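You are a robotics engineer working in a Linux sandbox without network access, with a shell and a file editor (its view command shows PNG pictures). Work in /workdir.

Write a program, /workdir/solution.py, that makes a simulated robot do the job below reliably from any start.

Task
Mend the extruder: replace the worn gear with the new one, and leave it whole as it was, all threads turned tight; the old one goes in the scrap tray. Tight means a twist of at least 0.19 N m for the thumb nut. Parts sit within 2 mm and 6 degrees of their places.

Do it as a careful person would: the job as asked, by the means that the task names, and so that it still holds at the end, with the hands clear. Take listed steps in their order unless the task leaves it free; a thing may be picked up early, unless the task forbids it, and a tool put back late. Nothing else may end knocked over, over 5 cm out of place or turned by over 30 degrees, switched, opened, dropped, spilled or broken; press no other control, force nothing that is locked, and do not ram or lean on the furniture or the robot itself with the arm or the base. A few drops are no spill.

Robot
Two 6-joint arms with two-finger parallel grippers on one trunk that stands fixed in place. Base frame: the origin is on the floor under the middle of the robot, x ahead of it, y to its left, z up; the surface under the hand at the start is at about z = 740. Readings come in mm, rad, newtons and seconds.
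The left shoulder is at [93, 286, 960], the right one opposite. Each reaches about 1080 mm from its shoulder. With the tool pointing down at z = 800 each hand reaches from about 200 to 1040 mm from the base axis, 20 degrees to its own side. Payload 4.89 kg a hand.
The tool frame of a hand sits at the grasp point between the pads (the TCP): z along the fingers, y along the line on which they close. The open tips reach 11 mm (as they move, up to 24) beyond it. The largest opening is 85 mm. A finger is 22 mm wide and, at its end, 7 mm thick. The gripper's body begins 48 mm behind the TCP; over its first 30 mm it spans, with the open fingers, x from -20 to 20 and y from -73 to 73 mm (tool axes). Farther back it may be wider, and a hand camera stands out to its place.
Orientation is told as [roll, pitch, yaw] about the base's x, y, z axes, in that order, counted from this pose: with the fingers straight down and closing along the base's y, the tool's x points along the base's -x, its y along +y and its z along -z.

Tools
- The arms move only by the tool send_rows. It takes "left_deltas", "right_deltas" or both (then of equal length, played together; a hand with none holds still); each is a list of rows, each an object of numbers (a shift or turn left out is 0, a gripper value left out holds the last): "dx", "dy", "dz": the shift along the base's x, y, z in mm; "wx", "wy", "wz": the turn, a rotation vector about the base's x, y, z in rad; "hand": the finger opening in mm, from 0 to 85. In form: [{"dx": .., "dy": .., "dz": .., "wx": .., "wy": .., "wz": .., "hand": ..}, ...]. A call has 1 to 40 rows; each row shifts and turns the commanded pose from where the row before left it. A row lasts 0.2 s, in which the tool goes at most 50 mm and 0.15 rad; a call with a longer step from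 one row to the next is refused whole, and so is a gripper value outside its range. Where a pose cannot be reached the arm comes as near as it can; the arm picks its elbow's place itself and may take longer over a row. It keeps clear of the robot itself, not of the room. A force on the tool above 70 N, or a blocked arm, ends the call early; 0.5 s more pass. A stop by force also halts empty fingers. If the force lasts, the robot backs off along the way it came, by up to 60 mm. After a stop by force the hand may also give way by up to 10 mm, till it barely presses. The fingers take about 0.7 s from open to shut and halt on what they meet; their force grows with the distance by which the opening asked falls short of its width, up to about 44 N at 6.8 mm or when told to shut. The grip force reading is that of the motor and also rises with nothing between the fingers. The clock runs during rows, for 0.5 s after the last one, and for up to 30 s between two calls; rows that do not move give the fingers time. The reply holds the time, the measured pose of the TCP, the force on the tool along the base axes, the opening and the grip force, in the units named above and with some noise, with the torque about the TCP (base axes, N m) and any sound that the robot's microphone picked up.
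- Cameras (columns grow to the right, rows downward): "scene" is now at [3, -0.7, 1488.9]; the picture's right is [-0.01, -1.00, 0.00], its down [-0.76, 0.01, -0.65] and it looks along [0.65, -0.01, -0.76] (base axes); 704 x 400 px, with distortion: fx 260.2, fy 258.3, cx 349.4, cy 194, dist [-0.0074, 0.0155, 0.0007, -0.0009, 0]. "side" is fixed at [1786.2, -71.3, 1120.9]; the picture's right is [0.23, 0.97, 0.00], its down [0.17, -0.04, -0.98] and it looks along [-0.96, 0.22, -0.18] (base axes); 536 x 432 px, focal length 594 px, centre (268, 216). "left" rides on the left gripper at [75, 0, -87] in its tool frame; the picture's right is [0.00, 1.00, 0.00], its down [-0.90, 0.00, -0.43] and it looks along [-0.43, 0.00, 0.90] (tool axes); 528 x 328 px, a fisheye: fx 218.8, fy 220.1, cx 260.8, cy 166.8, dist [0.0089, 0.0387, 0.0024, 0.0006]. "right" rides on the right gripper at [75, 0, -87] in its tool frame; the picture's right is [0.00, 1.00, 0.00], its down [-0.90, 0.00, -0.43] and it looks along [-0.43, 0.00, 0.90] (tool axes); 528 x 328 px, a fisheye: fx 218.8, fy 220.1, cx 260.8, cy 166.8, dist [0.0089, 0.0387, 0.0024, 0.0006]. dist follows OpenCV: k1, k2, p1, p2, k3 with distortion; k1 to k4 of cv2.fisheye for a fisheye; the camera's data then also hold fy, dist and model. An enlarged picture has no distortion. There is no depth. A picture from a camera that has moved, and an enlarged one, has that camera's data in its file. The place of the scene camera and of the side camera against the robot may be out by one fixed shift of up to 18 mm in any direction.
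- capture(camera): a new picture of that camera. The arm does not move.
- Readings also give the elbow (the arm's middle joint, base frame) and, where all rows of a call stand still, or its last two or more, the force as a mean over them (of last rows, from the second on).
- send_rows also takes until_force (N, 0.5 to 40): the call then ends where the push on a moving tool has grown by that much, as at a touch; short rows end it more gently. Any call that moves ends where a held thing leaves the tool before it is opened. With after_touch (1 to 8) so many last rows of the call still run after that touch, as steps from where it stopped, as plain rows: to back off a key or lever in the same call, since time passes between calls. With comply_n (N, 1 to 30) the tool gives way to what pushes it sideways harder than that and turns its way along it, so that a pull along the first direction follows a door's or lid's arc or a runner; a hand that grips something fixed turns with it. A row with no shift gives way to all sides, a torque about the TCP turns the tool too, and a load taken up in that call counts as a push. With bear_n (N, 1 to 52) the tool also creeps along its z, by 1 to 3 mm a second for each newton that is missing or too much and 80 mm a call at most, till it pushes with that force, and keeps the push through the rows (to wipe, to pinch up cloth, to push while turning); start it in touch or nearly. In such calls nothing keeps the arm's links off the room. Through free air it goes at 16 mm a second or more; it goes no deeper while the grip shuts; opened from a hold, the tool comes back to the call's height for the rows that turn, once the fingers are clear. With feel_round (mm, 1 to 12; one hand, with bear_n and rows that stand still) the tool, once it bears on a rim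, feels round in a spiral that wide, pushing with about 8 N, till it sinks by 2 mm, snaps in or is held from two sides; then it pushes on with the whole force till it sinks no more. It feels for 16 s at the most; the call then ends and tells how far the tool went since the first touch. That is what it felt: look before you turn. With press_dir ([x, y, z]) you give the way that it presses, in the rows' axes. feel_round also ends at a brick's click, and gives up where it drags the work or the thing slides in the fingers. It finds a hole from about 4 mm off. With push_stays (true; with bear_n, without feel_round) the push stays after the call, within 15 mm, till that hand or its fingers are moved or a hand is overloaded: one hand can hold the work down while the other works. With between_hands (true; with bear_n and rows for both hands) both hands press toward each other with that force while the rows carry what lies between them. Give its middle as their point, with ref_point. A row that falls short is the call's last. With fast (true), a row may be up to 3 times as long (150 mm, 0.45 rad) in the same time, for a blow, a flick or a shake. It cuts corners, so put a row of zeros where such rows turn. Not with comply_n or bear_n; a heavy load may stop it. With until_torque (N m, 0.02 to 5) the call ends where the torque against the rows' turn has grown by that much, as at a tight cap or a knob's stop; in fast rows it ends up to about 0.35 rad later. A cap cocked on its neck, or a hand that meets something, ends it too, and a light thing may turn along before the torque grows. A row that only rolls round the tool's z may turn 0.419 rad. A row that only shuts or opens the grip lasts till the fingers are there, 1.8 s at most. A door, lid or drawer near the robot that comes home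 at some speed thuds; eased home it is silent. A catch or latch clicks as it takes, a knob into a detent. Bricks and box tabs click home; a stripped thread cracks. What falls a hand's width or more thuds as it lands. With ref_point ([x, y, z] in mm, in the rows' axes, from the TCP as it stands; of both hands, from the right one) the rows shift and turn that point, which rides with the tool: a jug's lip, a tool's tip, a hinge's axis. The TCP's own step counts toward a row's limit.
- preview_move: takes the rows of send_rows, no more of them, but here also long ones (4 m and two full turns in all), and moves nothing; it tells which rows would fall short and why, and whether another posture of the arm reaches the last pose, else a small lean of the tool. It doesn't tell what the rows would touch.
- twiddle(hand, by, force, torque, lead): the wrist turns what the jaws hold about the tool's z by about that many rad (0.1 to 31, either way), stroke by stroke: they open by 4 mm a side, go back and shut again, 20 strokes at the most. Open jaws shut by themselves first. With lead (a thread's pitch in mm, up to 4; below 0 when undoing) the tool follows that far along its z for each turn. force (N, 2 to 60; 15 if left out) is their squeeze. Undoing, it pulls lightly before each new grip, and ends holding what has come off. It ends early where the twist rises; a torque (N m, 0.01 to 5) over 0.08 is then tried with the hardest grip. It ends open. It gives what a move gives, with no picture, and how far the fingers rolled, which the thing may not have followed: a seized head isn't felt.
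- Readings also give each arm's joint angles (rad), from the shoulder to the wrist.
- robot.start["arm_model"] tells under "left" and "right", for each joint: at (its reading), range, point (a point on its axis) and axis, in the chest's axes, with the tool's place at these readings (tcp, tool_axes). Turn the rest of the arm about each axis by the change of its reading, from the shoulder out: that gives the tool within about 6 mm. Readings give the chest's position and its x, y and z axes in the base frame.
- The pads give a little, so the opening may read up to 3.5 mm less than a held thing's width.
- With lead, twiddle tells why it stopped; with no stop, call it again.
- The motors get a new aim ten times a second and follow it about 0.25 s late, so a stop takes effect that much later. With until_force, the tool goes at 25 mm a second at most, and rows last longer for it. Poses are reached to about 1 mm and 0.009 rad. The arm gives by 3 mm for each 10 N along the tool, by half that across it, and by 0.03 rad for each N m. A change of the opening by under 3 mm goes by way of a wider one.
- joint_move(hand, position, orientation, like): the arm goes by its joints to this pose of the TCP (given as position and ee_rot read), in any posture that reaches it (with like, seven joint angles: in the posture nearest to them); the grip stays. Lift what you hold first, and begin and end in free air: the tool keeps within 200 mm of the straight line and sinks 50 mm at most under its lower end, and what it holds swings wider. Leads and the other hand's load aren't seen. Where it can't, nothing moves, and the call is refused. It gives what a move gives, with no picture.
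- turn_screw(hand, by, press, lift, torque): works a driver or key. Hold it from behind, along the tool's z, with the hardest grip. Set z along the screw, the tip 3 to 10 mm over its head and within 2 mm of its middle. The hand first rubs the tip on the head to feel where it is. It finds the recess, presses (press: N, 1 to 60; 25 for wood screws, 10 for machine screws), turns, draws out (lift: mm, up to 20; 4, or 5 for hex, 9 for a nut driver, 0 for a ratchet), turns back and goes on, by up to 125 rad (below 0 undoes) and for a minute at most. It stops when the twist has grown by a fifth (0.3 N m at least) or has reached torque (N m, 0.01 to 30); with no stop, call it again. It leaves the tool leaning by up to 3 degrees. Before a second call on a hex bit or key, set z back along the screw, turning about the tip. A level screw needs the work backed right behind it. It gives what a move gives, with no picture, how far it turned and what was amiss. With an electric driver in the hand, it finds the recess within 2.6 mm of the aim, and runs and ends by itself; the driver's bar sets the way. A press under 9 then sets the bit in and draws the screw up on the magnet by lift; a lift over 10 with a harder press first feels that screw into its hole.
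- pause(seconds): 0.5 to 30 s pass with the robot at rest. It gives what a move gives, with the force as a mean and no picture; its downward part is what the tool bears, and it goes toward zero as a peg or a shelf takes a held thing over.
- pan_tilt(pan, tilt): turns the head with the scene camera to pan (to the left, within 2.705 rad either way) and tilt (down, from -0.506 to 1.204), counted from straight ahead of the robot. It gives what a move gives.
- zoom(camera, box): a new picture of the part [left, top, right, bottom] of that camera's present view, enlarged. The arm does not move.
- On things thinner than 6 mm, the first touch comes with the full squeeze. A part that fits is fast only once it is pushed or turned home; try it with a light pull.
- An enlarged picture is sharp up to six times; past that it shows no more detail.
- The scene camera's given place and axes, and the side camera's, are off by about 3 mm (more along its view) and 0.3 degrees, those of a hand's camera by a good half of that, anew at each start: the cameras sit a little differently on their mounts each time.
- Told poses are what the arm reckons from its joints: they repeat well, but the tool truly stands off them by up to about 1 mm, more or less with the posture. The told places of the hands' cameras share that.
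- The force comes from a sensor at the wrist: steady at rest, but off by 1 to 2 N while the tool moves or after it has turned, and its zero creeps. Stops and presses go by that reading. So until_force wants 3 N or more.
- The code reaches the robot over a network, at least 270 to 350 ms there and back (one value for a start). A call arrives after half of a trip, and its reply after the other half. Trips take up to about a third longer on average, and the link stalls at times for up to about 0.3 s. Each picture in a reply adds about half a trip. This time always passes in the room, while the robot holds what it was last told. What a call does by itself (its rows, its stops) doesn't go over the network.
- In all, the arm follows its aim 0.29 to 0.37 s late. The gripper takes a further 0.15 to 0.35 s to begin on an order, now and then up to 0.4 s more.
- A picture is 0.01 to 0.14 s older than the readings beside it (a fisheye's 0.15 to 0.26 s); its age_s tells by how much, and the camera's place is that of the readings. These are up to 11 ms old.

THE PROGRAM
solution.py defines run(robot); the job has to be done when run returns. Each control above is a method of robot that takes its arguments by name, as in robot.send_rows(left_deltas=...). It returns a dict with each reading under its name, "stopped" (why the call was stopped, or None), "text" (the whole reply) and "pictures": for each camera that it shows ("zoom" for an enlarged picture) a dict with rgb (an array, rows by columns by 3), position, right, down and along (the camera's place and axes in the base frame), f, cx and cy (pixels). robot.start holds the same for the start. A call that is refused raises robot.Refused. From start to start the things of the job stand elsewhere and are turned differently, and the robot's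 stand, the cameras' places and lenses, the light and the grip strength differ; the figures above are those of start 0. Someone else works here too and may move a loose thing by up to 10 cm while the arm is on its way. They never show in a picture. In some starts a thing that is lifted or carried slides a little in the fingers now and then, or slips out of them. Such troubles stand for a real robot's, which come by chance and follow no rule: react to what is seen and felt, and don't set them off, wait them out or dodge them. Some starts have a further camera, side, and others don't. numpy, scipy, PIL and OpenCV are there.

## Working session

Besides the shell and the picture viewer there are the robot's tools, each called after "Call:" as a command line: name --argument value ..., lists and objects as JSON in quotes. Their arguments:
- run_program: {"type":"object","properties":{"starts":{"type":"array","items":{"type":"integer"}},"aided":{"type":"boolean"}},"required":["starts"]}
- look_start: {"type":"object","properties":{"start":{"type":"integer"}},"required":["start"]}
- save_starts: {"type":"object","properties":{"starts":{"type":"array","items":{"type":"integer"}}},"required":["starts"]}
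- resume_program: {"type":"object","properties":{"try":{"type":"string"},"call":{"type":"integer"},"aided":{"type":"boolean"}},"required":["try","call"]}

Start 0 reads:
time: 0.0
left_position: [637.9, 424.0, 1080.7]
left_ee_rot: [-0.002, -0.002, 0.002]
left_force: [0.0, 0.0, 0.0]
left_moment: [0.0, 0.0, 0.0]
left_grip_width: 85.3
left_grasp_force: 0.0
left_joint angles: [-0.241, 0.175, 0.0, 1.539, 1.716, 1.569, -0.241]
left_elbow: [133.1, 431.1, 1379.0]
right_position: [470.4, -58.0, 1113.9]
right_ee_rot: [0.0, -0.002, 0.002]
right_force: [0.0, 0.0, 0.0]
right_moment: [0.0, 0.0, 0.0]
right_grip_width: 85.3
right_grasp_force: 0.0
right_joint angles: [0.475, 0.093, 0.0, 1.548, 1.642, 1.571, 0.473]
right_elbow: [92.2, -396.0, 1382.9]
chest position: [0.0, 0.1, 960.0]
chest axes: [[1.0, 0.0, 0.0], [0.0, 1.0, 0.0], [0.0, 0.0, 1.0]]
head pan, tilt: [-0.007, 0.866]
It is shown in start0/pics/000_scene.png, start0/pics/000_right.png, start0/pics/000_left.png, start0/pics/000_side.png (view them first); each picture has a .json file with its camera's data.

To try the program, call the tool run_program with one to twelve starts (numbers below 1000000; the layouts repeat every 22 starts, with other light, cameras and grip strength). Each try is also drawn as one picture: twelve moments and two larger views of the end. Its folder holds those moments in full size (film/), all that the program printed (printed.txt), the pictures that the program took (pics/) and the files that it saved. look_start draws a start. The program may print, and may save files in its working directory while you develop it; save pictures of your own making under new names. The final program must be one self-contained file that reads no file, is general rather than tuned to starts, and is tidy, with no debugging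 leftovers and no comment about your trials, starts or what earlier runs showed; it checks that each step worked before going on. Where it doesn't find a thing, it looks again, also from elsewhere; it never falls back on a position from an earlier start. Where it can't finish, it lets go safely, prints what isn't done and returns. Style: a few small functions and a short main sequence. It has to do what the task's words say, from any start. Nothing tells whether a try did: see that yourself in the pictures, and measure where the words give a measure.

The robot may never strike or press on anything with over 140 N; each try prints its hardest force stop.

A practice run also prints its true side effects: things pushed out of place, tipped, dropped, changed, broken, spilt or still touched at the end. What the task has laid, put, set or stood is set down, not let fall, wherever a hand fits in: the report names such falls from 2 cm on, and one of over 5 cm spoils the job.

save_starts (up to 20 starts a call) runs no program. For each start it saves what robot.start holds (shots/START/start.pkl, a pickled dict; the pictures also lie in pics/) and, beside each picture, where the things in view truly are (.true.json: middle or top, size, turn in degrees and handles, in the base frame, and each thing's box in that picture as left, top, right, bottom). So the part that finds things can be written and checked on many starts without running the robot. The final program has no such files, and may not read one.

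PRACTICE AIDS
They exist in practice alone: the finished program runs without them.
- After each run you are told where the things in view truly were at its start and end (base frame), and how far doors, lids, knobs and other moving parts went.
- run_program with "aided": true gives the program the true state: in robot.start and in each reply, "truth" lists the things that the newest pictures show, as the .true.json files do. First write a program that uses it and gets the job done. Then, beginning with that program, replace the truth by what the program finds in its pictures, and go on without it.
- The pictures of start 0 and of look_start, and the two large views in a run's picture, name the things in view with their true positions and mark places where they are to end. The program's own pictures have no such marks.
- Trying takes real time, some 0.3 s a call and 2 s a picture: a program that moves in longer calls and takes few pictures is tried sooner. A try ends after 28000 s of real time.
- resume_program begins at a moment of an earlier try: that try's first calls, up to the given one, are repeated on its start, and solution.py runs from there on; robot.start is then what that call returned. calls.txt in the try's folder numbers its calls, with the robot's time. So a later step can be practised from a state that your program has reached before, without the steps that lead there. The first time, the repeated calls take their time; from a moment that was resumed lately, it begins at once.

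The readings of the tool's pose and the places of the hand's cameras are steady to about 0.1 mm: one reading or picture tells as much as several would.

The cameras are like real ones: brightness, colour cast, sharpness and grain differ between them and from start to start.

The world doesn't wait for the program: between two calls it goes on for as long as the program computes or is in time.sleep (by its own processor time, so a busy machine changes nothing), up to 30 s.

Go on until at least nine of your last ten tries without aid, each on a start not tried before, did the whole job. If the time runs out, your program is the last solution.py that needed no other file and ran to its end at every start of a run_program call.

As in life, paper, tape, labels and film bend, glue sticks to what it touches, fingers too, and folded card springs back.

```bash
cd /workdir && ls -laR . | head -50 && for f in start0/pics/*.json; do echo $f; cat $f; echo; done; nproc; free -g; python3 -V
```

```text
.:
total 16
drwxr-xr-x  4 agent agent 4096 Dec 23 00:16 .
drwxr-xr-x 22 root  root  4096 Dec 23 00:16 ..
drwxr-xr-x  2 agent agent 4096 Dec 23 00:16 pics
drwxr-xr-x  3 agent agent 4096 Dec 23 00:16 start0

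./pics:
total 8
drwxr-xr-x 2 agent agent 4096 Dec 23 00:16 .
drwxr-xr-x 4 agent agent 4096 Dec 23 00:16 ..

./start0:
total 12
drwxr-xr-x 3 agent agent 4096 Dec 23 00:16 .
drwxr-xr-x 4 agent agent 4096 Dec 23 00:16 ..
drwxr-xr-x 2 agent agent 4096 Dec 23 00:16 pics

./start0/pics:
total 1412
drwxr-xr-x 2 agent agent   4096 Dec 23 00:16 .
drwxr-xr-x 3 agent agent   4096 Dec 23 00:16 ..
-rw-r--r-- 1 agent agent    269 Jan  1  1970 000_left.json
-rw-r--r-- 1 agent agent 284484 Jan  1  1970 000_left.png
-rw-r--r-- 1 agent agent    268 Jan  1  1970 000_right.json
-rw-r--r-- 1 agent agent 293799 Jan  1  1970 000_right.png
-rw-r--r-- 1 agent agent    269 Jan  1  1970 000_scene.json
-rw-r--r-- 1 agent agent 447316 Jan  1  1970 000_scene.png
-rw-r--r-- 1 agent agent    196 Jan  1  1970 000_side.json
-rw-r--r-- 1 agent agent 388246 Jan  1  1970 000_side.png
start0/pics/000_left.json
{"position": [561.3, 424.6, 1167.0], "right": [-0.0009, 1.0, -0.0001], "down": [0.9023, 0.0009, 0.4312], "along": [0.4312, 0.0003, -0.9023], "f": 218.8, "cx": 260.8, "cy": 166.8, "fy": 220.1, "dist": [0.0089, 0.0387, 0.0024, 0.0006], "model": "fisheye", "age_s": 0.248}
start0/pics/000_right.json
{"position": [394.8, -58.4, 1201.4], "right": [-0.0017, 1.0, 0.0022], "down": [0.9024, 0.0005, 0.4308], "along": [0.4308, 0.0027, -0.9024], "f": 218.8, "cx": 260.8, "cy": 166.8, "fy": 220.1, "dist": [0.0089, 0.0387, 0.0024, 0.0006], "model": "fisheye", "age_s": 0.232}
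start0/pics/000_scene.json
{"position": [3.0, -0.7, 1488.9], "right": [-0.0077, -1.0, 0.0], "down": [-0.7614, 0.0059, -0.6483], "along": [0.6483, -0.005, -0.7614], "f": 260.2, "cx": 349.4, "cy": 194.0, "fy": 258.3, "dist": [-0.0074, 0.0155, 0.0007, -0.0009, 0], "model": "radial", "age_s": 0.092}
start0/pics/000_side.json
{"position": [1786.2, -71.3, 1120.9], "right": [0.2283, 0.9736, 0.0], "down": [0.1746, -0.0409, -0.9838], "along": [-0.9578, 0.2246, -0.1793], "f": 593.5, "cx": 268.0, "cy": 216.0, "age_s": 0.112}
2
               total        used        free      shared  buff/cache   available
Mem:               3           0           3           0           0           3
Swap:              0           0           0
Python 3.13.15
```

View /workdir/start0/pics/000_scene.png

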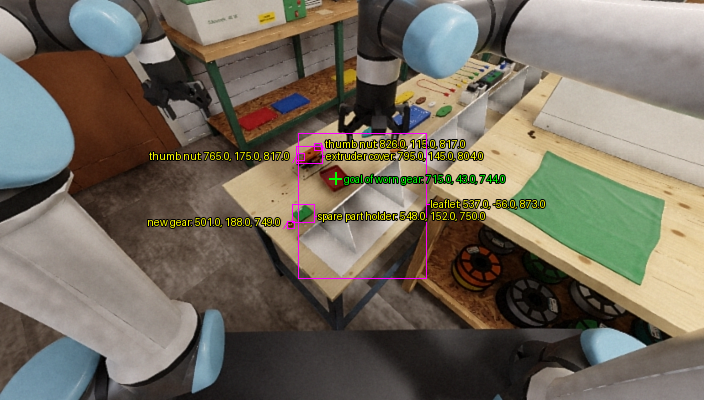

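View /workdir/start0/pics/000_right.png

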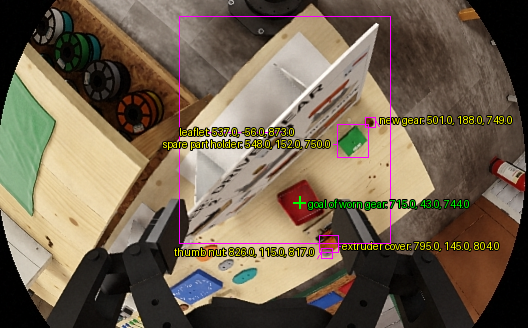

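View /workdir/start0/pics/000_left.png

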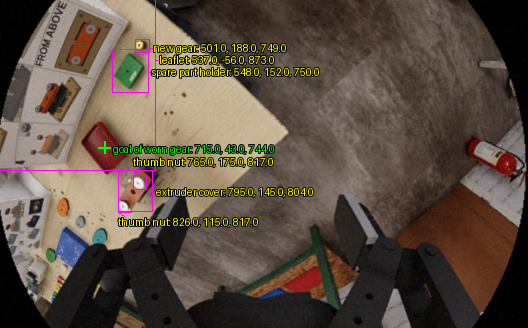

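View /workdir/start0/pics/000_side.png

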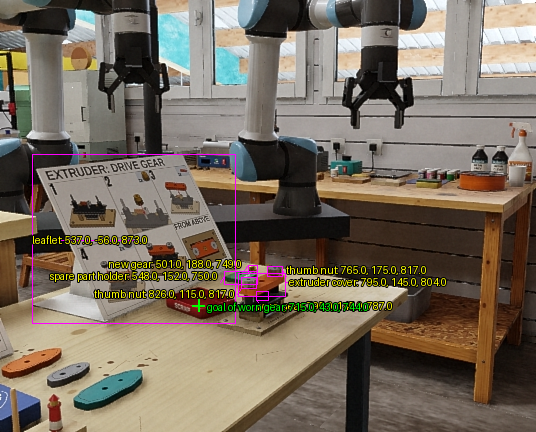

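Call:
save_starts --starts '[0,1,2,3,4,5,6,7,8,9,10,11,12,13,14,15,16,17,18,19]'

```text
shots/0: start.pkl, pics/000_scene.true.json, pics/000_right.true.json, pics/000_left.true.json, pics/000_side.true.json
shots/1: start.pkl, pics/000_scene.true.json, pics/000_right.true.json, pics/000_left.true.json, pics/000_side.true.json
shots/2: start.pkl, pics/000_scene.true.json, pics/000_right.true.json, pics/000_left.true.json, pics/000_side.true.json
shots/3: start.pkl, pics/000_scene.true.json, pics/000_right.true.json, pics/000_left.true.json, pics/000_side.true.json
shots/4: start.pkl, pics/000_scene.true.json, pics/000_right.true.json, pics/000_left.true.json, pics/000_side.true.json
shots/5: start.pkl, pics/000_scene.true.json, pics/000_right.true.json, pics/000_left.true.json, pics/000_side.true.json
shots/6: start.pkl, pics/000_scene.true.json, pics/000_right.true.json, pics/000_left.true.json, pics/000_side.true.json
shots/7: start.pkl, pics/000_scene.true.json, pics/000_right.true.json, pics/000_left.true.json, pics/000_side.true.json
shots/8: start.pkl, pics/000_scene.true.json, pics/000_right.true.json, pics/000_left.true.json, pics/000_side.true.json
shots/9: start.pkl, pics/000_scene.true.json, pics/000_right.true.json, pics/000_left.true.json, pics/000_side.true.json
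shots/10: start.pkl, pics/000_scene.true.json, pics/000_right.true.json, pics/000_left.true.json, pics/000_side.true.json
shots/11: start.pkl, pics/000_scene.true.json, pics/000_right.true.json, pics/000_left.true.json, pics/000_side.true.json
shots/12: start.pkl, pics/000_scene.true.json, pics/000_right.true.json, pics/000_left.true.json, pics/000_side.true.json
shots/13: start.pkl, pics/000_scene.true.json, pics/000_right.true.json, pics/000_left.true.json, pics/000_side.true.json
shots/14: start.pkl, pics/000_scene.true.json, pics/000_right.true.json, pics/000_left.true.json, pics/000_side.true.json
shots/15: start.pkl, pics/000_scene.true.json, pics/000_right.true.json, pics/000_left.true.json, pics/000_side.true.json
shots/16: start.pkl, pics/000_scene.true.json, pics/000_right.true.json, pics/000_left.true.json, pics/000_side.true.json
shots/17: start.pkl, pics/000_scene.true.json, pics/000_right.true.json, pics/000_left.true.json, pics/000_side.true.json
shots/18: start.pkl, pics/000_scene.true.json, pics/000_right.true.json, pics/000_left.true.json, pics/000_side.true.json
shots/19: start.pkl, pics/000_scene.true.json, pics/000_right.true.json, pics/000_left.true.json, pics/000_side.true.json
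```

Call:
look_start --start 1

```text
time: 0.0
left_position: [614.7, 283.2, 1069.7]
left_ee_rot: [0.0, 0.0, 0.0]
left_force: [0.0, 0.0, 0.0]
left_moment: [0.0, 0.0, 0.0]
left_grip_width: 85.2
left_grasp_force: 0.0
left_joint angles: [0.005, 0.164, 0.0, 1.581, 1.744, 1.571, 0.005]
left_elbow: [128.9, 413.0, 1379.2]
right_position: [610.3, -237.8, 1026.4]
right_ee_rot: [0.0, 0.002, -0.002]
right_force: [0.0, 0.0, 0.0]
right_moment: [0.0, 0.0, 0.0]
right_grip_width: 85.2
right_grasp_force: 0.2
right_joint angles: [0.087, 0.206, 0.0, 1.642, 1.847, 1.571, 0.087]
right_elbow: [145.9, -405.2, 1376.1]
chest position: [0.2, -0.0, 959.9]
chest axes: [[1.0, 0.0, 0.0], [0.0, 1.0, 0.0], [0.0, 0.0, 1.0]]
head pan, tilt: [-0.044, 0.75]
pictures: runs/002_start1/pics/000_scene.png, runs/002_start1/pics/000_right.png, runs/002_start1/pics/000_left.png, runs/002_start1/pics/000_side.png
```

```bash
cd /workdir && ls -R shots/0 && for f in shots/0/pics/*.true.json; do echo $f; cat $f; echo; done; python3 -c "
import pickle
d=pickle.load(open('shots/0/start.pkl','rb'))
for k,v in d.items():
    if k=='pictures':
        for c,p in v.items(): print(c,{a:(b if a!='rgb' else b.shape) for a,b in p.items()})
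    else: print(k,':',v)
"
```

```text
shots/0:
pics
start.pkl

shots/0/pics:
000_left.json
000_left.png
000_left.true.json
000_right.json
000_right.png
000_right.true.json
000_scene.json
000_scene.png
000_scene.true.json
000_side.json
000_side.png
000_side.true.json
shots/0/pics/000_left.true.json
{"time_s": 0.0, "things": [{"name": "new gear", "centre": [501.0, 188.0, 749.0], "size": [20.0, 20.0, 18.0], "yaw": -66.0, "tilt": 0, "foot_top_z": [740.0, 758.0], "box": [135, 39, 149, 52]}, {"name": "extruder cover", "centre": [795.0, 145.0, 804.0], "size": [108.0, 38.0, 11.0], "yaw": 135.0, "tilt": 0, "foot_top_z": [799.0, 810.0], "box": [118, 170, 152, 211]}, {"name": "thumb nut", "centre": [826.0, 115.0, 817.0], "size": [26.0, 26.0, 14.0], "yaw": 135.0, "tilt": 0, "foot_top_z": [810.0, 824.0], "box": [118, 199, 131, 212]}, {"name": "thumb nut", "centre": [765.0, 175.0, 817.0], "size": [26.0, 26.0, 14.0], "yaw": 135.0, "tilt": 0, "foot_top_z": [810.0, 824.0], "box": [133, 175, 146, 189]}, {"name": "worn gear", "centre": [795.0, 145.0, 787.0], "size": [20.0, 20.0, 18.0], "yaw": 135.0, "tilt": 0, "foot_top_z": [778.0, 796.0]}, {"name": "scrap", "top": [715.0, 43.0, 744.0], "size": [104.0, 79.0], "yaw": 33.0}, {"name": "leaflet", "centre": [537.0, -56.0, 873.0], "size": [420.0, 193.0, 265.0], "yaw": 137.0, "tilt": 0, "foot_top_z": [740.0, 1005.0], "box": [-8, -67, 155, 170]}, {"name": "spare part holder", "centre": [548.0, 152.0, 750.0], "size": [60.0, 48.0, 20.0], "yaw": 135.0, "tilt": 0, "foot_top_z": [740.0, 760.0], "box": [112, 49, 148, 92]}]}
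shots/0/pics/000_right.true.json
{"time_s": 0.0, "things": [{"name": "new gear", "centre": [501.0, 188.0, 749.0], "size": [20.0, 20.0, 18.0], "yaw": -66.0, "tilt": 0, "foot_top_z": [740.0, 758.0], "box": [365, 117, 375, 127]}, {"name": "extruder cover", "centre": [795.0, 145.0, 804.0], "size": [108.0, 38.0, 11.0], "yaw": 135.0, "tilt": 0, "foot_top_z": [799.0, 810.0], "box": [319, 235, 338, 252]}, {"name": "thumb nut", "centre": [826.0, 115.0, 817.0], "size": [26.0, 26.0, 14.0], "yaw": 135.0, "tilt": 0, "foot_top_z": [810.0, 824.0], "box": [321, 248, 332, 258]}, {"name": "thumb nut", "centre": [765.0, 175.0, 817.0], "size": [26.0, 26.0, 14.0], "yaw": 135.0, "tilt": 0, "foot_top_z": [810.0, 824.0]}, {"name": "worn gear", "centre": [795.0, 145.0, 787.0], "size": [20.0, 20.0, 18.0], "yaw": 135.0, "tilt": 0, "foot_top_z": [778.0, 796.0]}, {"name": "scrap", "top": [715.0, 43.0, 744.0], "size": [104.0, 79.0], "yaw": 33.0}, {"name": "leaflet", "centre": [537.0, -56.0, 873.0], "size": [420.0, 193.0, 265.0], "yaw": 137.0, "tilt": 0, "foot_top_z": [740.0, 1005.0], "box": [179, 16, 390, 243]}, {"name": "spare part holder", "centre": [548.0, 152.0, 750.0], "size": [60.0, 48.0, 20.0], "yaw": 135.0, "tilt": 0, "foot_top_z": [740.0, 760.0], "box": [337, 124, 368, 157]}]}
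shots/0/pics/000_scene.true.json
{"time_s": 0.0, "things": [{"name": "new gear", "centre": [501.0, 188.0, 749.0], "size": [20.0, 20.0, 18.0], "yaw": -66.0, "tilt": 0, "foot_top_z": [740.0, 758.0], "box": [287, 221, 294, 228]}, {"name": "extruder cover", "centre": [795.0, 145.0, 804.0], "size": [108.0, 38.0, 11.0], "yaw": 135.0, "tilt": 0, "foot_top_z": [799.0, 810.0], "box": [296, 146, 322, 163]}, {"name": "thumb nut", "centre": [826.0, 115.0, 817.0], "size": [26.0, 26.0, 14.0], "yaw": 135.0, "tilt": 0, "foot_top_z": [810.0, 824.0], "box": [314, 143, 321, 150]}, {"name": "thumb nut", "centre": [765.0, 175.0, 817.0], "size": [26.0, 26.0, 14.0], "yaw": 135.0, "tilt": 0, "foot_top_z": [810.0, 824.0], "box": [296, 153, 304, 160]}, {"name": "worn gear", "centre": [795.0, 145.0, 787.0], "size": [20.0, 20.0, 18.0], "yaw": 135.0, "tilt": 0, "foot_top_z": [778.0, 796.0]}, {"name": "scrap", "top": [715.0, 43.0, 744.0], "size": [104.0, 79.0], "yaw": 33.0}, {"name": "leaflet", "centre": [537.0, -56.0, 873.0], "size": [420.0, 193.0, 265.0], "yaw": 137.0, "tilt": 0, "foot_top_z": [740.0, 1005.0], "box": [298, 133, 426, 278]}, {"name": "spare part holder", "centre": [548.0, 152.0, 750.0], "size": [60.0, 48.0, 20.0], "yaw": 135.0, "tilt": 0, "foot_top_z": [740.0, 760.0], "box": [292, 204, 314, 222]}]}
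shots/0/pics/000_side.true.json
{"time_s": 0.0, "things": [{"name": "new gear", "centre": [501.0, 188.0, 749.0], "size": [20.0, 20.0, 18.0], "yaw": -66.0, "tilt": 0, "foot_top_z": [740.0, 758.0], "box": [248, 265, 257, 273]}, {"name": "extruder cover", "centre": [795.0, 145.0, 804.0], "size": [108.0, 38.0, 11.0], "yaw": 135.0, "tilt": 0, "foot_top_z": [799.0, 810.0], "box": [238, 273, 285, 296]}, {"name": "thumb nut", "centre": [826.0, 115.0, 817.0], "size": [26.0, 26.0, 14.0], "yaw": 135.0, "tilt": 0, "foot_top_z": [810.0, 824.0], "box": [241, 277, 256, 288]}, {"name": "thumb nut", "centre": [765.0, 175.0, 817.0], "size": [26.0, 26.0, 14.0], "yaw": 135.0, "tilt": 0, "foot_top_z": [810.0, 824.0], "box": [267, 266, 282, 276]}, {"name": "worn gear", "centre": [795.0, 145.0, 787.0], "size": [20.0, 20.0, 18.0], "yaw": 135.0, "tilt": 0, "foot_top_z": [778.0, 796.0], "box": [256, 291, 268, 300]}, {"name": "scrap", "top": [715.0, 43.0, 744.0], "size": [104.0, 79.0], "yaw": 33.0}, {"name": "leaflet", "centre": [537.0, -56.0, 873.0], "size": [420.0, 193.0, 265.0], "yaw": 137.0, "tilt": 0, "foot_top_z": [740.0, 1005.0], "box": [32, 154, 235, 323]}, {"name": "spare part holder", "centre": [548.0, 152.0, 750.0], "size": [60.0, 48.0, 20.0], "yaw": 135.0, "tilt": 0, "foot_top_z": [740.0, 760.0], "box": [224, 271, 257, 284]}]}
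stopped : None
text : time: 0.0
left_position: [637.9, 424.0, 1080.7]
left_ee_rot: [-0.002, -0.002, 0.002]
left_force: [0.0, 0.0, 0.0]
left_moment: [0.0, 0.0, 0.0]
left_grip_width: 85.3
left_grasp_force: 0.0
left_joint angles: [-0.241, 0.175, 0.0, 1.539, 1.716, 1.569, -0.241]
left_elbow: [133.1, 431.1, 1379.0]
right_position: [470.4, -58.0, 1113.9]
right_ee_rot: [0.0, -0.002, 0.002]
right_force: [0.0, 0.0, 0.0]
right_moment: [0.0, 0.0, 0.0]
right_grip_width: 85.3
right_grasp_force: 0.0
right_joint angles: [0.475, 0.093, 0.0, 1.548, 1.642, 1.571, 0.473]
right_elbow: [92.2, -396.0, 1382.9]
chest position: [0.0, 0.1, 960.0]
chest axes: [[1.0, 0.0, 0.0], [0.0, 1.0, 0.0], [0.0, 0.0, 1.0]]
head pan, tilt: [-0.007, 0.866]
time : 0.0
left_position : [637.9, 424.0, 1080.7]
left_ee_rot : [-0.002, -0.002, 0.002]
left_force : [0.0, 0.0, 0.0]
left_moment : [0.0, 0.0, 0.0]
left_grip_width : 85.3
left_grasp_force : 0.0
left_joint angles : [-0.241, 0.175, 0.0, 1.539, 1.716, 1.569, -0.241]
left_elbow : [133.1, 431.1, 1379.0]
right_position : [470.4, -58.0, 1113.9]
right_ee_rot : [0.0, -0.002, 0.002]
right_force : [0.0, 0.0, 0.0]
right_moment : [0.0, 0.0, 0.0]
right_grip_width : 85.3
right_grasp_force : 0.0
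right_joint angles : [0.475, 0.093, 0.0, 1.548, 1.642, 1.571, 0.473]
right_elbow : [92.2, -396.0, 1382.9]
chest position : [0.0, 0.1, 960.0]
chest axes : [[1.0, 0.0, 0.0], [0.0, 1.0, 0.0], [0.0, 0.0, 1.0]]
head pan, tilt : [-0.007, 0.866]
scene {'position': array([ 3.0000e+00, -7.0000e-01,  1.4889e+03]), 'right': array([-0.0077, -1.    ,  0.    ]), 'down': array([-0.7614,  0.0059, -0.6483]), 'along': array([ 0.6483, -0.005 , -0.7614]), 'f': 260.2, 'cx': 349.4, 'cy': 194.0, 'fy': 258.3, 'dist': array([-0.0074,  0.0155,  0.0007, -0.0009,  0.    ]), 'model': 'radial', 'age_s': 0.092, 'rgb': (400, 704, 3)}
right {'position': array([ 394.8,  -58.4, 1201.4]), 'right': array([-0.0017,  1.    ,  0.0022]), 'down': array([9.024e-01, 5.000e-04, 4.308e-01]), 'along': array([ 0.4308,  0.0027, -0.9024]), 'f': 218.8, 'cx': 260.8, 'cy': 166.8, 'fy': 220.1, 'dist': array([0.0089, 0.0387, 0.0024, 0.0006]), 'model': 'fisheye', 'age_s': 0.232, 'rgb': (328, 528, 3)}
left {'position': array([ 561.3,  424.6, 1167. ]), 'right': array([-9.e-04,  1.e+00, -1.e-04]), 'down': array([9.023e-01, 9.000e-04, 4.312e-01]), 'along': array([ 4.312e-01,  3.000e-04, -9.023e-01]), 'f': 218.8, 'cx': 260.8, 'cy': 166.8, 'fy': 220.1, 'dist': array([0.0089, 0.0387, 0.0024, 0.0006]), 'model': 'fisheye', 'age_s': 0.248, 'rgb': (328, 528, 3)}
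side {'position': array([1786.2,  -71.3, 1120.9]), 'right': array([0.2283, 0.9736, 0.    ]), 'down': array([ 0.1746, -0.0409, -0.9838]), 'along': array([-0.9578,  0.2246, -0.1793]), 'f': 593.5, 'cx': 268.0, 'cy': 216.0, 'age_s': 0.112, 'rgb': (432, 536, 3)}
arm_model : {'left': {'at': [-0.24173, 0.17418, 0.0, 1.54008, 1.71566, 1.56888, -0.24068], 'range': [[-2.96706, 2.96706], [-1.65806, 1.95477], [0.0, 0.0], [0.03491, 2.86234], [-1.15192, 4.76475], [-2.96706, 2.96706], [-3.05433, 3.05433]], 'point': [[60.0, 420.0, 0.0], [93.0, 286.0, 0.0], [93.0, 286.0, 0.0], [133.2, 430.8, 418.6], [509.9, 523.7, 362.6], [540.3, 400.4, 362.6], [637.5, 424.2, 262.7]], 'axis': [[0.0, 0.0, -1.0], [-0.2394, 0.9709, 0.0], [0.0, 0.0, 0.0], [-0.2394, 0.9709, 0.0], [0.2394, -0.9709, 0.0], [0.9709, 0.2394, 0.0015], [-0.0019, 0.0014, 1.0]], 'slides': [False, False, False, False, False, False, False], 'tcp': [637.8, 424.0, 120.7], 'tool_axes': [[-1.0, -0.0009, -0.0018], [-0.0009, 1.0, -0.0014], [0.0019, -0.0014, -1.0]]}, 'right': {'at': [0.47508, 0.09215, 0.0, 1.54846, 1.64166, 1.57062, 0.47333], 'range': [[-2.96706, 2.96706], [-1.65806, 1.95477], [0.0, 0.0], [0.03491, 2.86234], [-1.15192, 4.76475], [-2.96706, 2.96706], [-3.05433, 3.05433]], 'point': [[60.0, -420.0, 0.0], [-3.1, -297.3, 0.0], [-3.1, -297.3, 0.0], [91.6, -395.9, 423.2], [439.3, -217.0, 395.8], [381.2, -104.1, 395.8], [470.2, -58.2, 295.9]], 'axis': [[0.0, 0.0, 1.0], [-0.4575, 0.8892, 0.0], [0.0, 0.0, 0.0], [-0.4575, 0.8892, 0.0], [0.4575, -0.8892, 0.0], [-0.8892, -0.4575, -0.0011], [0.0009, 0.0007, -1.0]], 'slides': [False, False, False, False, False, False, False], 'tcp': [470.4, -58.2, 153.9], 'tool_axes': [[-1.0, -0.0018, -0.0009], [-0.0018, 1.0, 0.0007], [0.0009, 0.0007, -1.0]]}}
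```

Call:
save_starts --starts '[20,21,22,23,24,25,26,27,28,29,30,31,32,33,34,35,36,37,38,39]'

```text
shots/20: start.pkl, pics/000_scene.true.json, pics/000_right.true.json, pics/000_left.true.json, pics/000_side.true.json
shots/21: start.pkl, pics/000_scene.true.json, pics/000_right.true.json, pics/000_left.true.json, pics/000_side.true.json
shots/22: start.pkl, pics/000_scene.true.json, pics/000_right.true.json, pics/000_left.true.json, pics/000_side.true.json
shots/23: start.pkl, pics/000_scene.true.json, pics/000_right.true.json, pics/000_left.true.json, pics/000_side.true.json
shots/24: start.pkl, pics/000_scene.true.json, pics/000_right.true.json, pics/000_left.true.json, pics/000_side.true.json
shots/25: start.pkl, pics/000_scene.true.json, pics/000_right.true.json, pics/000_left.true.json, pics/000_side.true.json
shots/26: start.pkl, pics/000_scene.true.json, pics/000_right.true.json, pics/000_left.true.json, pics/000_side.true.json
shots/27: start.pkl, pics/000_scene.true.json, pics/000_right.true.json, pics/000_left.true.json, pics/000_side.true.json
shots/28: start.pkl, pics/000_scene.true.json, pics/000_right.true.json, pics/000_left.true.json, pics/000_side.true.json
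shots/29: start.pkl, pics/000_scene.true.json, pics/000_right.true.json, pics/000_left.true.json, pics/000_side.true.json
shots/30: start.pkl, pics/000_scene.true.json, pics/000_right.true.json, pics/000_left.true.json, pics/000_side.true.json
start 31: the simulator could not run this start; take another
shots/32: start.pkl, pics/000_scene.true.json, pics/000_right.true.json, pics/000_left.true.json, pics/000_side.true.json
start 33: the simulator could not run this start; take another
shots/34: start.pkl, pics/000_scene.true.json, pics/000_right.true.json, pics/000_left.true.json, pics/000_side.true.json
shots/35: start.pkl, pics/000_scene.true.json, pics/000_right.true.json, pics/000_left.true.json, pics/000_side.true.json
shots/36: start.pkl, pics/000_scene.true.json, pics/000_right.true.json, pics/000_left.true.json, pics/000_side.true.json
shots/37: start.pkl, pics/000_scene.true.json, pics/000_right.true.json, pics/000_left.true.json, pics/000_side.true.json
shots/38: start.pkl, pics/000_scene.true.json, pics/000_right.true.json, pics/000_left.true.json, pics/000_side.true.json
shots/39: start.pkl, pics/000_scene.true.json, pics/000_right.true.json, pics/000_left.true.json, pics/000_side.true.json
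```

View /workdir/runs/002_start1/pics/000_scene.png

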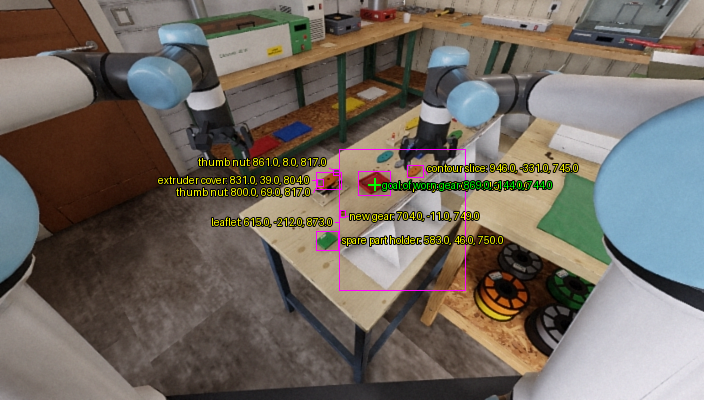

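```bash
cd /workdir && mkdir -p dev && cat > dev/tab.py <<'E'
import json,glob,pickle,os,sys
import numpy as np
def truth(s):
    T={}
    for c in ['scene','left','right','side']:
        f=f'shots/{s}/pics/000_{c}.true.json'
        if not os.path.exists(f): continue
        for t in json.load(open(f))['things']:
            k=(t['name'],tuple(t.get('centre',t.get('top'))))
            T[k]=t
    return list(T.values())
if __name__=='__main__':
  for s in sorted(int(x) for x in os.listdir('shots')):
    if not os.path.exists(f'shots/{s}/start.pkl'): continue
    d=pickle.load(open(f'shots/{s}/start.pkl','rb'))
    print(s,'L',d['left_position'],'R',d['right_position'],d['head pan, tilt'],list(d['pictures']))
    print('    '+'; '.join(f"{t['name']} {[int(v) for v in t.get('centre',t.get('top'))]} {int(t['yaw'])}" + (f" {t['size']}" if t['name'] in('scrap','scrap tray','extruder cover') else '') for t in sorted(truth(s),key=lambda t:t['name']) if t['name'] not in('thumb nut',)))
E
python3 dev/tab.py
python3 -c "
from PIL import Image
import os
ims=[Image.open(f'shots/{s}/pics/000_scene.png') for s in range(12)]
W=Image.new('RGB',(3*704,4*400))
for i,m in enumerate(ims): W.paste(m,((i%3)*704,(i//3)*400))
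W.save('pics/m_scene0.png')
"
```

```text
0 L [637.9, 424.0, 1080.7] R [470.4, -58.0, 1113.9] [-0.007, 0.866] ['scene', 'right', 'left', 'side']
    extruder cover [795, 145, 804] 135 [108.0, 38.0, 11.0]; leaflet [537, -56, 873] 137; new gear [501, 188, 749] -66; scrap [715, 43, 744] 33 [104.0, 79.0]; spare part holder [548, 152, 750] 135; worn gear [795, 145, 787] 135
1 L [614.7, 283.2, 1069.7] R [610.3, -237.8, 1026.4] [-0.044, 0.75] ['scene', 'right', 'left', 'side']
    contour slice [946, -331, 745] 135; extruder cover [831, 39, 804] 135 [108.0, 38.0, 11.0]; leaflet [615, -212, 873] 134; new gear [704, -11, 749] 80; scrap [869, -144, 744] 125 [104.0, 79.0]; scrap tray [869, -144, 751] 125 [110.0, 85.0, 22.0]; spare part holder [583, 46, 750] 135; worn gear [831, 39, 787] 135
2 L [586.9, 299.8, 1079.4] R [632.3, -253.9, 1053.2] [0.089, 0.737] ['scene', 'right', 'left', 'side']
    extruder cover [866, 145, 804] 135 [108.0, 38.0, 11.0]; leaflet [684, -146, 873] 135; new gear [737, 68, 749] -15; scrap [921, -73, 744] 109 [104.0, 79.0]; spare part holder [619, 152, 750] 135
3 L [618.4, 157.5, 1054.2] R [615.9, -321.0, 1063.8] [-0.082, 0.805] ['scene', 'right', 'left', 'side']
    extruder cover [704, -53, 804] -135 [108.0, 38.0, 11.0]; leaflet [915, -282, 873] -133; new gear [649, -59, 758] -12; scrap [839, 45, 744] 151 [104.0, 79.0]; scrap tray [839, 45, 751] 151 [110.0, 85.0, 22.0]; spare part holder [697, -300, 750] -135; worn gear [704, -53, 787] -135
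4 L [570.3, 297.0, 1101.0] R [547.2, -120.0, 1118.4] [0.11, 0.723] ['scene', 'right', 'left', 'side']
    extruder cover [866, 145, 804] 135 [108.0, 38.0, 11.0]; leaflet [650, -107, 873] 138; new gear [733, 92, 750] 128; scrap [861, 1, 744] 134 [104.0, 79.0]; spare part holder [686, 85, 750] 127
5 L [661.7, 261.8, 1029.0] R [648.8, -265.2, 1044.4] [-0.063, 0.723] ['scene', 'right', 'left', 'side']
    contour slice [946, -331, 745] 135; extruder cover [831, 39, 804] 135 [108.0, 38.0, 11.0]; leaflet [603, -187, 873] 135; new gear [738, -60, 749] -33; scrap [866, -132, 744] 105 [104.0, 79.0]; scrap tray [866, -132, 751] 105 [110.0, 85.0, 22.0]; spare part holder [583, 46, 750] 135; worn gear [831, 39, 787] 135
6 L [601.2, 251.3, 1087.8] R [609.4, -229.0, 1020.2] [0.002, 0.85] ['scene', 'right', 'left', 'side']
    contour slice [875, -331, 745] 135; contour slice [930, -276, 745] 135; extruder cover [760, 39, 804] 135 [108.0, 38.0, 11.0]; leaflet [524, -197, 873] 135; new gear [457, 41, 749] 122; scrap [706, -88, 744] 124 [104.0, 79.0]; scrap tray [706, -88, 751] 124 [110.0, 85.0, 22.0]; spare part holder [513, 46, 750] 135; worn gear [760, 39, 787] 135
7 L [552.0, 263.0, 1017.4] R [577.3, -206.5, 1015.1] [-0.173, 0.796] ['scene', 'right', 'left', 'side']
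    contour slice [875, -331, 745] 135; extruder cover [760, 39, 804] 135 [108.0, 38.0, 11.0]; leaflet [493, -141, 873] 136; new gear [712, -76, 749] -78; scrap [833, -157, 744] 114 [104.0, 79.0]; scrap tray [833, -157, 751] 114 [110.0, 85.0, 22.0]; spare part holder [513, 46, 750] 135; worn gear [760, 39, 787] 135
8 L [521.3, 332.8, 1105.1] R [584.8, -133.0, 1077.8] [0.01, 0.801] ['scene', 'right', 'left', 'side']
    extruder cover [831, 180, 804] 135 [108.0, 38.0, 11.0]; leaflet [601, -58, 873] 132; new gear [631, 240, 749] -43; scrap [878, 31, 744] 13 [104.0, 79.0]; spare part holder [583, 187, 750] 135; worn gear [831, 180, 787] 135
9 L [625.4, 313.9, 1017.4] R [664.7, -290.6, 1048.4] [-0.007, 0.749] ['scene', 'right', 'left', 'side']
    contour slice [911, -295, 745] 135; contour slice [966, -241, 745] 135; extruder cover [795, 74, 804] 135 [108.0, 38.0, 11.0]; leaflet [543, -138, 873] 137; leaflet [945, -547, 873] 135; new gear [729, 57, 749] 165; scrap [774, -84, 744] -32 [104.0, 79.0]; scrap tray [774, -84, 751] -32 [110.0, 85.0, 22.0]; spare part holder [548, 81, 750] 135; worn gear [795, 74, 787] 135
10 L [573.4, 184.2, 1027.0] R [509.5, -311.8, 1048.4] [-0.532, 0.873] ['scene', 'right', 'left', 'side']
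    extruder cover [831, -32, 804] 135 [108.0, 38.0, 11.0]; leaflet [600, -264, 873] 134; new gear [706, -32, 749] -77; scrap [805, -195, 744] 136 [104.0, 79.0]; scrap tray [805, -195, 751] 136 [110.0, 85.0, 22.0]; spare part holder [583, -25, 750] 135; worn gear [831, -32, 787] 135
11 L [572.6, 411.5, 1100.1] R [552.4, -94.7, 1103.5] [0.04, 0.784] ['scene', 'right', 'left', 'side']
    extruder cover [866, 145, 804] 135 [108.0, 38.0, 11.0]; leaflet [639, -84, 873] 136; new gear [548, 193, 749] -29; scrap [936, -58, 744] -162 [104.0, 79.0]; spare part holder [619, 152, 750] 135; worn gear [866, 145, 787] 135
12 L [642.3, 324.1, 1024.3] R [515.8, -218.6, 1058.3] [0.024, 0.759] ['scene', 'right', 'left', 'side']
    extruder cover [795, 74, 804] 135 [108.0, 38.0, 11.0]; leaflet [615, -220, 873] 133; new gear [691, -9, 749] 81; scrap [817, -138, 744] 111 [104.0, 79.0]; scrap tray [817, -138, 751] 111 [110.0, 85.0, 22.0]; spare part holder [548, 81, 750] 135; worn gear [795, 74, 787] 135
13 L [609.8, 456.1, 1113.5] R [558.8, -42.0, 1040.7] [0.096, 0.803] ['scene', 'right', 'left', 'side']
    extruder cover [831, 180, 804] 135 [108.0, 38.0, 11.0]; leaflet [595, -56, 873] 135; new gear [635, 276, 749] 178; scrap [691, 135, 744] -43 [104.0, 79.0]; scrap tray [691, 135, 751] -43 [110.0, 85.0, 22.0]; spare part holder [583, 187, 750] 135; worn gear [831, 180, 787] 135
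14 L [599.8, 340.2, 1062.1] R [580.9, -207.6, 1080.8] [0.066, 0.789] ['scene', 'right', 'left', 'side']
    extruder cover [760, 39, 804] 135 [108.0, 38.0, 11.0]; leaflet [487, -153, 873] 136; new gear [619, 129, 749] -11; scrap [860, -143, 744] 110 [104.0, 79.0]; scrap tray [860, -143, 751] 110 [110.0, 85.0, 22.0]; spare part holder [513, 46, 750] 135; worn gear [760, 39, 787] 135
15 L [604.8, 352.8, 1108.0] R [633.6, -274.5, 1031.2] [-0.405, 0.642] ['scene', 'right', 'left', 'side']
    contour slice [946, -331, 745] 135; extruder cover [831, 39, 804] 135 [108.0, 38.0, 11.0]; leaflet [626, -198, 873] 133; new gear [634, 55, 749] 117; scrap [738, -18, 744] -143 [104.0, 79.0]; scrap tray [738, -18, 751] -143 [110.0, 85.0, 22.0]; spare part holder [583, 46, 750] 135; worn gear [831, 39, 787] 135
16 L [585.8, 366.2, 1011.9] R [523.0, -201.5, 1040.9] [0.061, 0.77] ['scene', 'right', 'left', 'side']
    extruder cover [795, 74, 804] 135 [108.0, 38.0, 11.0]; leaflet [555, -144, 873] 133; new gear [638, 178, 749] 133; scrap [814, -106, 744] 146 [104.0, 79.0]; scrap tray [814, -106, 751] 146 [110.0, 85.0, 22.0]; spare part holder [548, 81, 750] 135; worn gear [795, 74, 787] 135
17 L [667.1, 403.1, 1068.6] R [515.1, -220.7, 1065.8] [-0.087, 0.819] ['scene', 'right', 'left', 'side']
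    extruder cover [795, 74, 804] 135 [108.0, 38.0, 11.0]; leaflet [560, -162, 873] 135; new gear [589, -16, 749] 166; scrap [761, -75, 744] 58 [104.0, 79.0]; scrap tray [761, -75, 751] 58 [110.0, 85.0, 22.0]; spare part holder [548, 81, 750] 135; worn gear [795, 74, 787] 135
18 L [538.1, 158.7, 1091.1] R [613.6, -238.9, 1117.0] [-0.082, 0.763] ['scene', 'right', 'left', 'side']
    extruder cover [795, 4, 804] 135 [108.0, 38.0, 11.0]; leaflet [587, -259, 873] 135; new gear [835, -95, 749] 129; scrap [730, -134, 744] -132 [104.0, 79.0]; scrap tray [730, -134, 751] -132 [110.0, 85.0, 22.0]; spare part holder [548, 11, 750] 135; worn gear [795, 4, 787] 135
19 L [694.6, 354.7, 1014.7] R [538.4, -156.5, 1090.0] [0.112, 0.768] ['scene', 'right', 'left', 'side']
    extruder cover [831, 110, 804] 135 [108.0, 38.0, 11.0]; leaflet [592, -114, 873] 136; new gear [626, 99, 750] 10; scrap [934, 8, 744] -129 [104.0, 79.0]; spare part holder [634, 47, 750] 140; worn gear [831, 110, 787] 135
20 L [509.3, 313.3, 1033.1] R [521.9, -203.7, 1065.9] [0.056, 0.737] ['scene', 'right', 'left', 'side']
    extruder cover [831, 110, 804] 135 [108.0, 38.0, 11.0]; leaflet [578, -121, 873] 135; new gear [701, 128, 749] 135; scrap [828, -34, 744] 120 [104.0, 79.0]; spare part holder [583, 117, 750] 135
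21 L [553.8, 317.9, 1086.1] R [544.1, -134.1, 1055.7] [0.065, 0.642] ['scene', 'right', 'left', 'side']
    extruder cover [902, 180, 804] 135 [108.0, 38.0, 11.0]; leaflet [722, -111, 873] 133; new gear [858, 275, 749] 52; scrap [851, 70, 744] 46 [104.0, 79.0]; spare part holder [654, 187, 750] 135; worn gear [902, 180, 787] 135
22 L [588.9, 409.3, 1073.7] R [552.8, -93.4, 1109.4] [0.161, 0.822] ['scene', 'right', 'left', 'side']
    extruder cover [795, 145, 804] 135 [108.0, 38.0, 11.0]; leaflet [537, -56, 873] 137; new gear [501, 188, 749] -66; scrap [715, 43, 744] 33 [104.0, 79.0]; scrap tray [715, 43, 751] 33 [110.0, 85.0, 22.0]; spare part holder [548, 152, 750] 135; worn gear [795, 145, 787] 135
23 L [520.5, 207.7, 1117.4] R [615.6, -236.4, 1039.9] [-0.094, 0.757] ['scene', 'right', 'left', 'side']
    extruder cover [831, 39, 804] 135 [108.0, 38.0, 11.0]; leaflet [615, -212, 873] 134; new gear [704, -11, 749] 80; scrap [869, -144, 744] 125 [104.0, 79.0]; scrap tray [869, -144, 751] 125 [110.0, 85.0, 22.0]; spare part holder [583, 46, 750] 135; worn gear [831, 39, 787] 135
24 L [653.5, 305.6, 1067.9] R [547.6, -118.6, 1068.7] [-0.077, 0.764] ['scene', 'right', 'left', 'side']
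    extruder cover [866, 145, 804] 135 [108.0, 38.0, 11.0]; leaflet [684, -146, 873] 135; new gear [737, 68, 749] -15; scrap [921, -73, 744] 109 [104.0, 79.0]; spare part holder [619, 152, 750] 135; worn gear [866, 145, 787] 135
25 L [612.1, 252.7, 1101.2] R [645.5, -321.1, 1101.1] [0.014, 0.778] ['scene', 'right', 'left', 'side']
    extruder cover [704, -53, 804] -135 [108.0, 38.0, 11.0]; leaflet [915, -283, 873] -133; new gear [649, -59, 758] -12; scrap [839, 45, 744] 151 [104.0, 79.0]; spare part holder [697, -301, 750] -135; worn gear [704, -53, 787] -135
26 L [549.4, 303.1, 1013.4] R [549.4, -111.2, 1071.9] [0.154, 0.737] ['scene', 'right', 'left', 'side']
    extruder cover [866, 145, 804] 135 [108.0, 38.0, 11.0]; leaflet [650, -107, 873] 138; new gear [733, 92, 750] 128; scrap [861, 1, 744] 134 [104.0, 79.0]; spare part holder [686, 85, 750] 127; worn gear [866, 145, 787] 135
27 L [646.0, 226.1, 1015.8] R [685.6, -335.6, 1042.0] [-0.393, 0.565] ['scene', 'right', 'left', 'side']
    contour slice [946, -331, 745] 135; contour slice [1001, -276, 745] 135; extruder cover [831, 39, 804] 135 [108.0, 38.0, 11.0]; leaflet [603, -187, 873] 135; leaflet [980, -582, 873] 135; new gear [738, -60, 749] -33; scrap [866, -132, 744] 105 [104.0, 79.0]; scrap tray [866, -132, 751] 105 [110.0, 85.0, 22.0]; spare part holder [583, 46, 750] 135; worn gear [831, 39, 787] 135
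28 L [571.9, 291.3, 1084.2] R [503.1, -246.7, 1057.8] [-0.112, 0.873] ['scene', 'right', 'left', 'side']
    extruder cover [760, 39, 804] 135 [108.0, 38.0, 11.0]; leaflet [524, -197, 873] 135; new gear [457, 41, 749] 122; scrap [706, -88, 744] 124 [104.0, 79.0]; scrap tray [706, -88, 751] 124 [110.0, 85.0, 22.0]; spare part holder [513, 46, 750] 135; worn gear [760, 39, 787] 135
29 L [615.5, 249.8, 1113.4] R [575.7, -251.1, 1037.8] [0.014, 0.773] ['scene', 'right', 'left', 'side']
    contour slice [875, -331, 745] 135; extruder cover [760, 39, 804] 135 [108.0, 38.0, 11.0]; leaflet [493, -141, 873] 136; new gear [712, -76, 749] -78; scrap [833, -157, 744] 114 [104.0, 79.0]; scrap tray [833, -157, 751] 114 [110.0, 85.0, 22.0]; spare part holder [513, 46, 750] 135; worn gear [760, 39, 787] 135
30 L [556.7, 308.6, 1077.3] R [606.5, -90.1, 1033.7] [0.051, 0.784] ['scene', 'right', 'left', 'side']
    extruder cover [831, 180, 804] 135 [108.0, 38.0, 11.0]; leaflet [601, -58, 873] 132; new gear [631, 240, 749] -43; scrap [878, 31, 744] 13 [104.0, 79.0]; scrap tray [878, 31, 751] 13 [110.0, 85.0, 22.0]; spare part holder [583, 187, 750] 135; worn gear [831, 180, 787] 135
32 L [515.4, 220.1, 1113.6] R [518.3, -211.7, 1098.5] [-0.209, 0.775] ['scene', 'right', 'left', 'side']
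    extruder cover [831, -32, 804] 135 [108.0, 38.0, 11.0]; leaflet [600, -264, 873] 134; new gear [706, -32, 749] -77; scrap [805, -195, 744] 136 [104.0, 79.0]; spare part holder [583, -25, 750] 135; worn gear [831, -32, 787] 135
34 L [539.2, 282.8, 1090.5] R [579.3, -272.7, 1070.5] [0.049, 0.775] ['scene', 'right', 'left', 'side']
    extruder cover [795, 74, 804] 135 [108.0, 38.0, 11.0]; leaflet [615, -220, 873] 133; new gear [691, -9, 749] 81; scrap [817, -138, 744] 111 [104.0, 79.0]; scrap tray [817, -138, 751] 111 [110.0, 85.0, 22.0]; spare part holder [548, 81, 750] 135; worn gear [795, 74, 787] 135
35 L [574.7, 496.4, 1106.1] R [559.1, -36.6, 1068.1] [0.255, 0.768] ['scene', 'right', 'left', 'side']
    extruder cover [831, 180, 804] 135 [108.0, 38.0, 11.0]; leaflet [595, -56, 873] 135; new gear [635, 276, 749] 178; scrap [691, 135, 744] -43 [104.0, 79.0]; scrap tray [691, 135, 751] -43 [110.0, 85.0, 22.0]; spare part holder [583, 187, 750] 135; worn gear [831, 180, 787] 135
36 L [595.8, 217.2, 1106.2] R [582.9, -185.8, 1074.7] [0.03, 0.794] ['scene', 'right', 'left', 'side']
    extruder cover [760, 39, 804] 135 [108.0, 38.0, 11.0]; leaflet [487, -153, 873] 136; new gear [619, 129, 749] -11; scrap [860, -143, 744] 110 [104.0, 79.0]; scrap tray [860, -143, 751] 110 [110.0, 85.0, 22.0]; spare part holder [513, 46, 750] 135; worn gear [760, 39, 787] 135
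37 L [558.7, 287.9, 1034.7] R [528.4, -187.5, 1110.1] [-0.07, 0.778] ['scene', 'right', 'left', 'side']
    extruder cover [831, 39, 804] 135 [108.0, 38.0, 11.0]; leaflet [626, -198, 873] 133; new gear [634, 55, 749] 117; scrap [738, -18, 744] -143 [104.0, 79.0]; spare part holder [583, 46, 750] 135; worn gear [831, 39, 787] 135
38 L [707.1, 306.7, 1015.2] R [542.2, -142.6, 1084.8] [-0.007, 0.775] ['scene', 'right', 'left', 'side']
    extruder cover [795, 74, 804] 135 [108.0, 38.0, 11.0]; leaflet [555, -144, 873] 133; new gear [638, 178, 749] 133; scrap [814, -106, 744] 146 [104.0, 79.0]; scrap tray [814, -106, 751] 146 [110.0, 85.0, 22.0]; spare part holder [548, 81, 750] 135; worn gear [795, 74, 787] 135
39 L [518.7, 212.9, 1110.0] R [521.4, -207.6, 1037.6] [0.033, 0.784] ['scene', 'right', 'left', 'side']
    extruder cover [795, 74, 804] 135 [108.0, 38.0, 11.0]; leaflet [560, -162, 873] 135; new gear [589, -16, 749] 166; scrap [761, -75, 744] 58 [104.0, 79.0]; scrap tray [761, -75, 751] 58 [110.0, 85.0, 22.0]; spare part holder [548, 81, 750] 135; worn gear [795, 74, 787] 135
```

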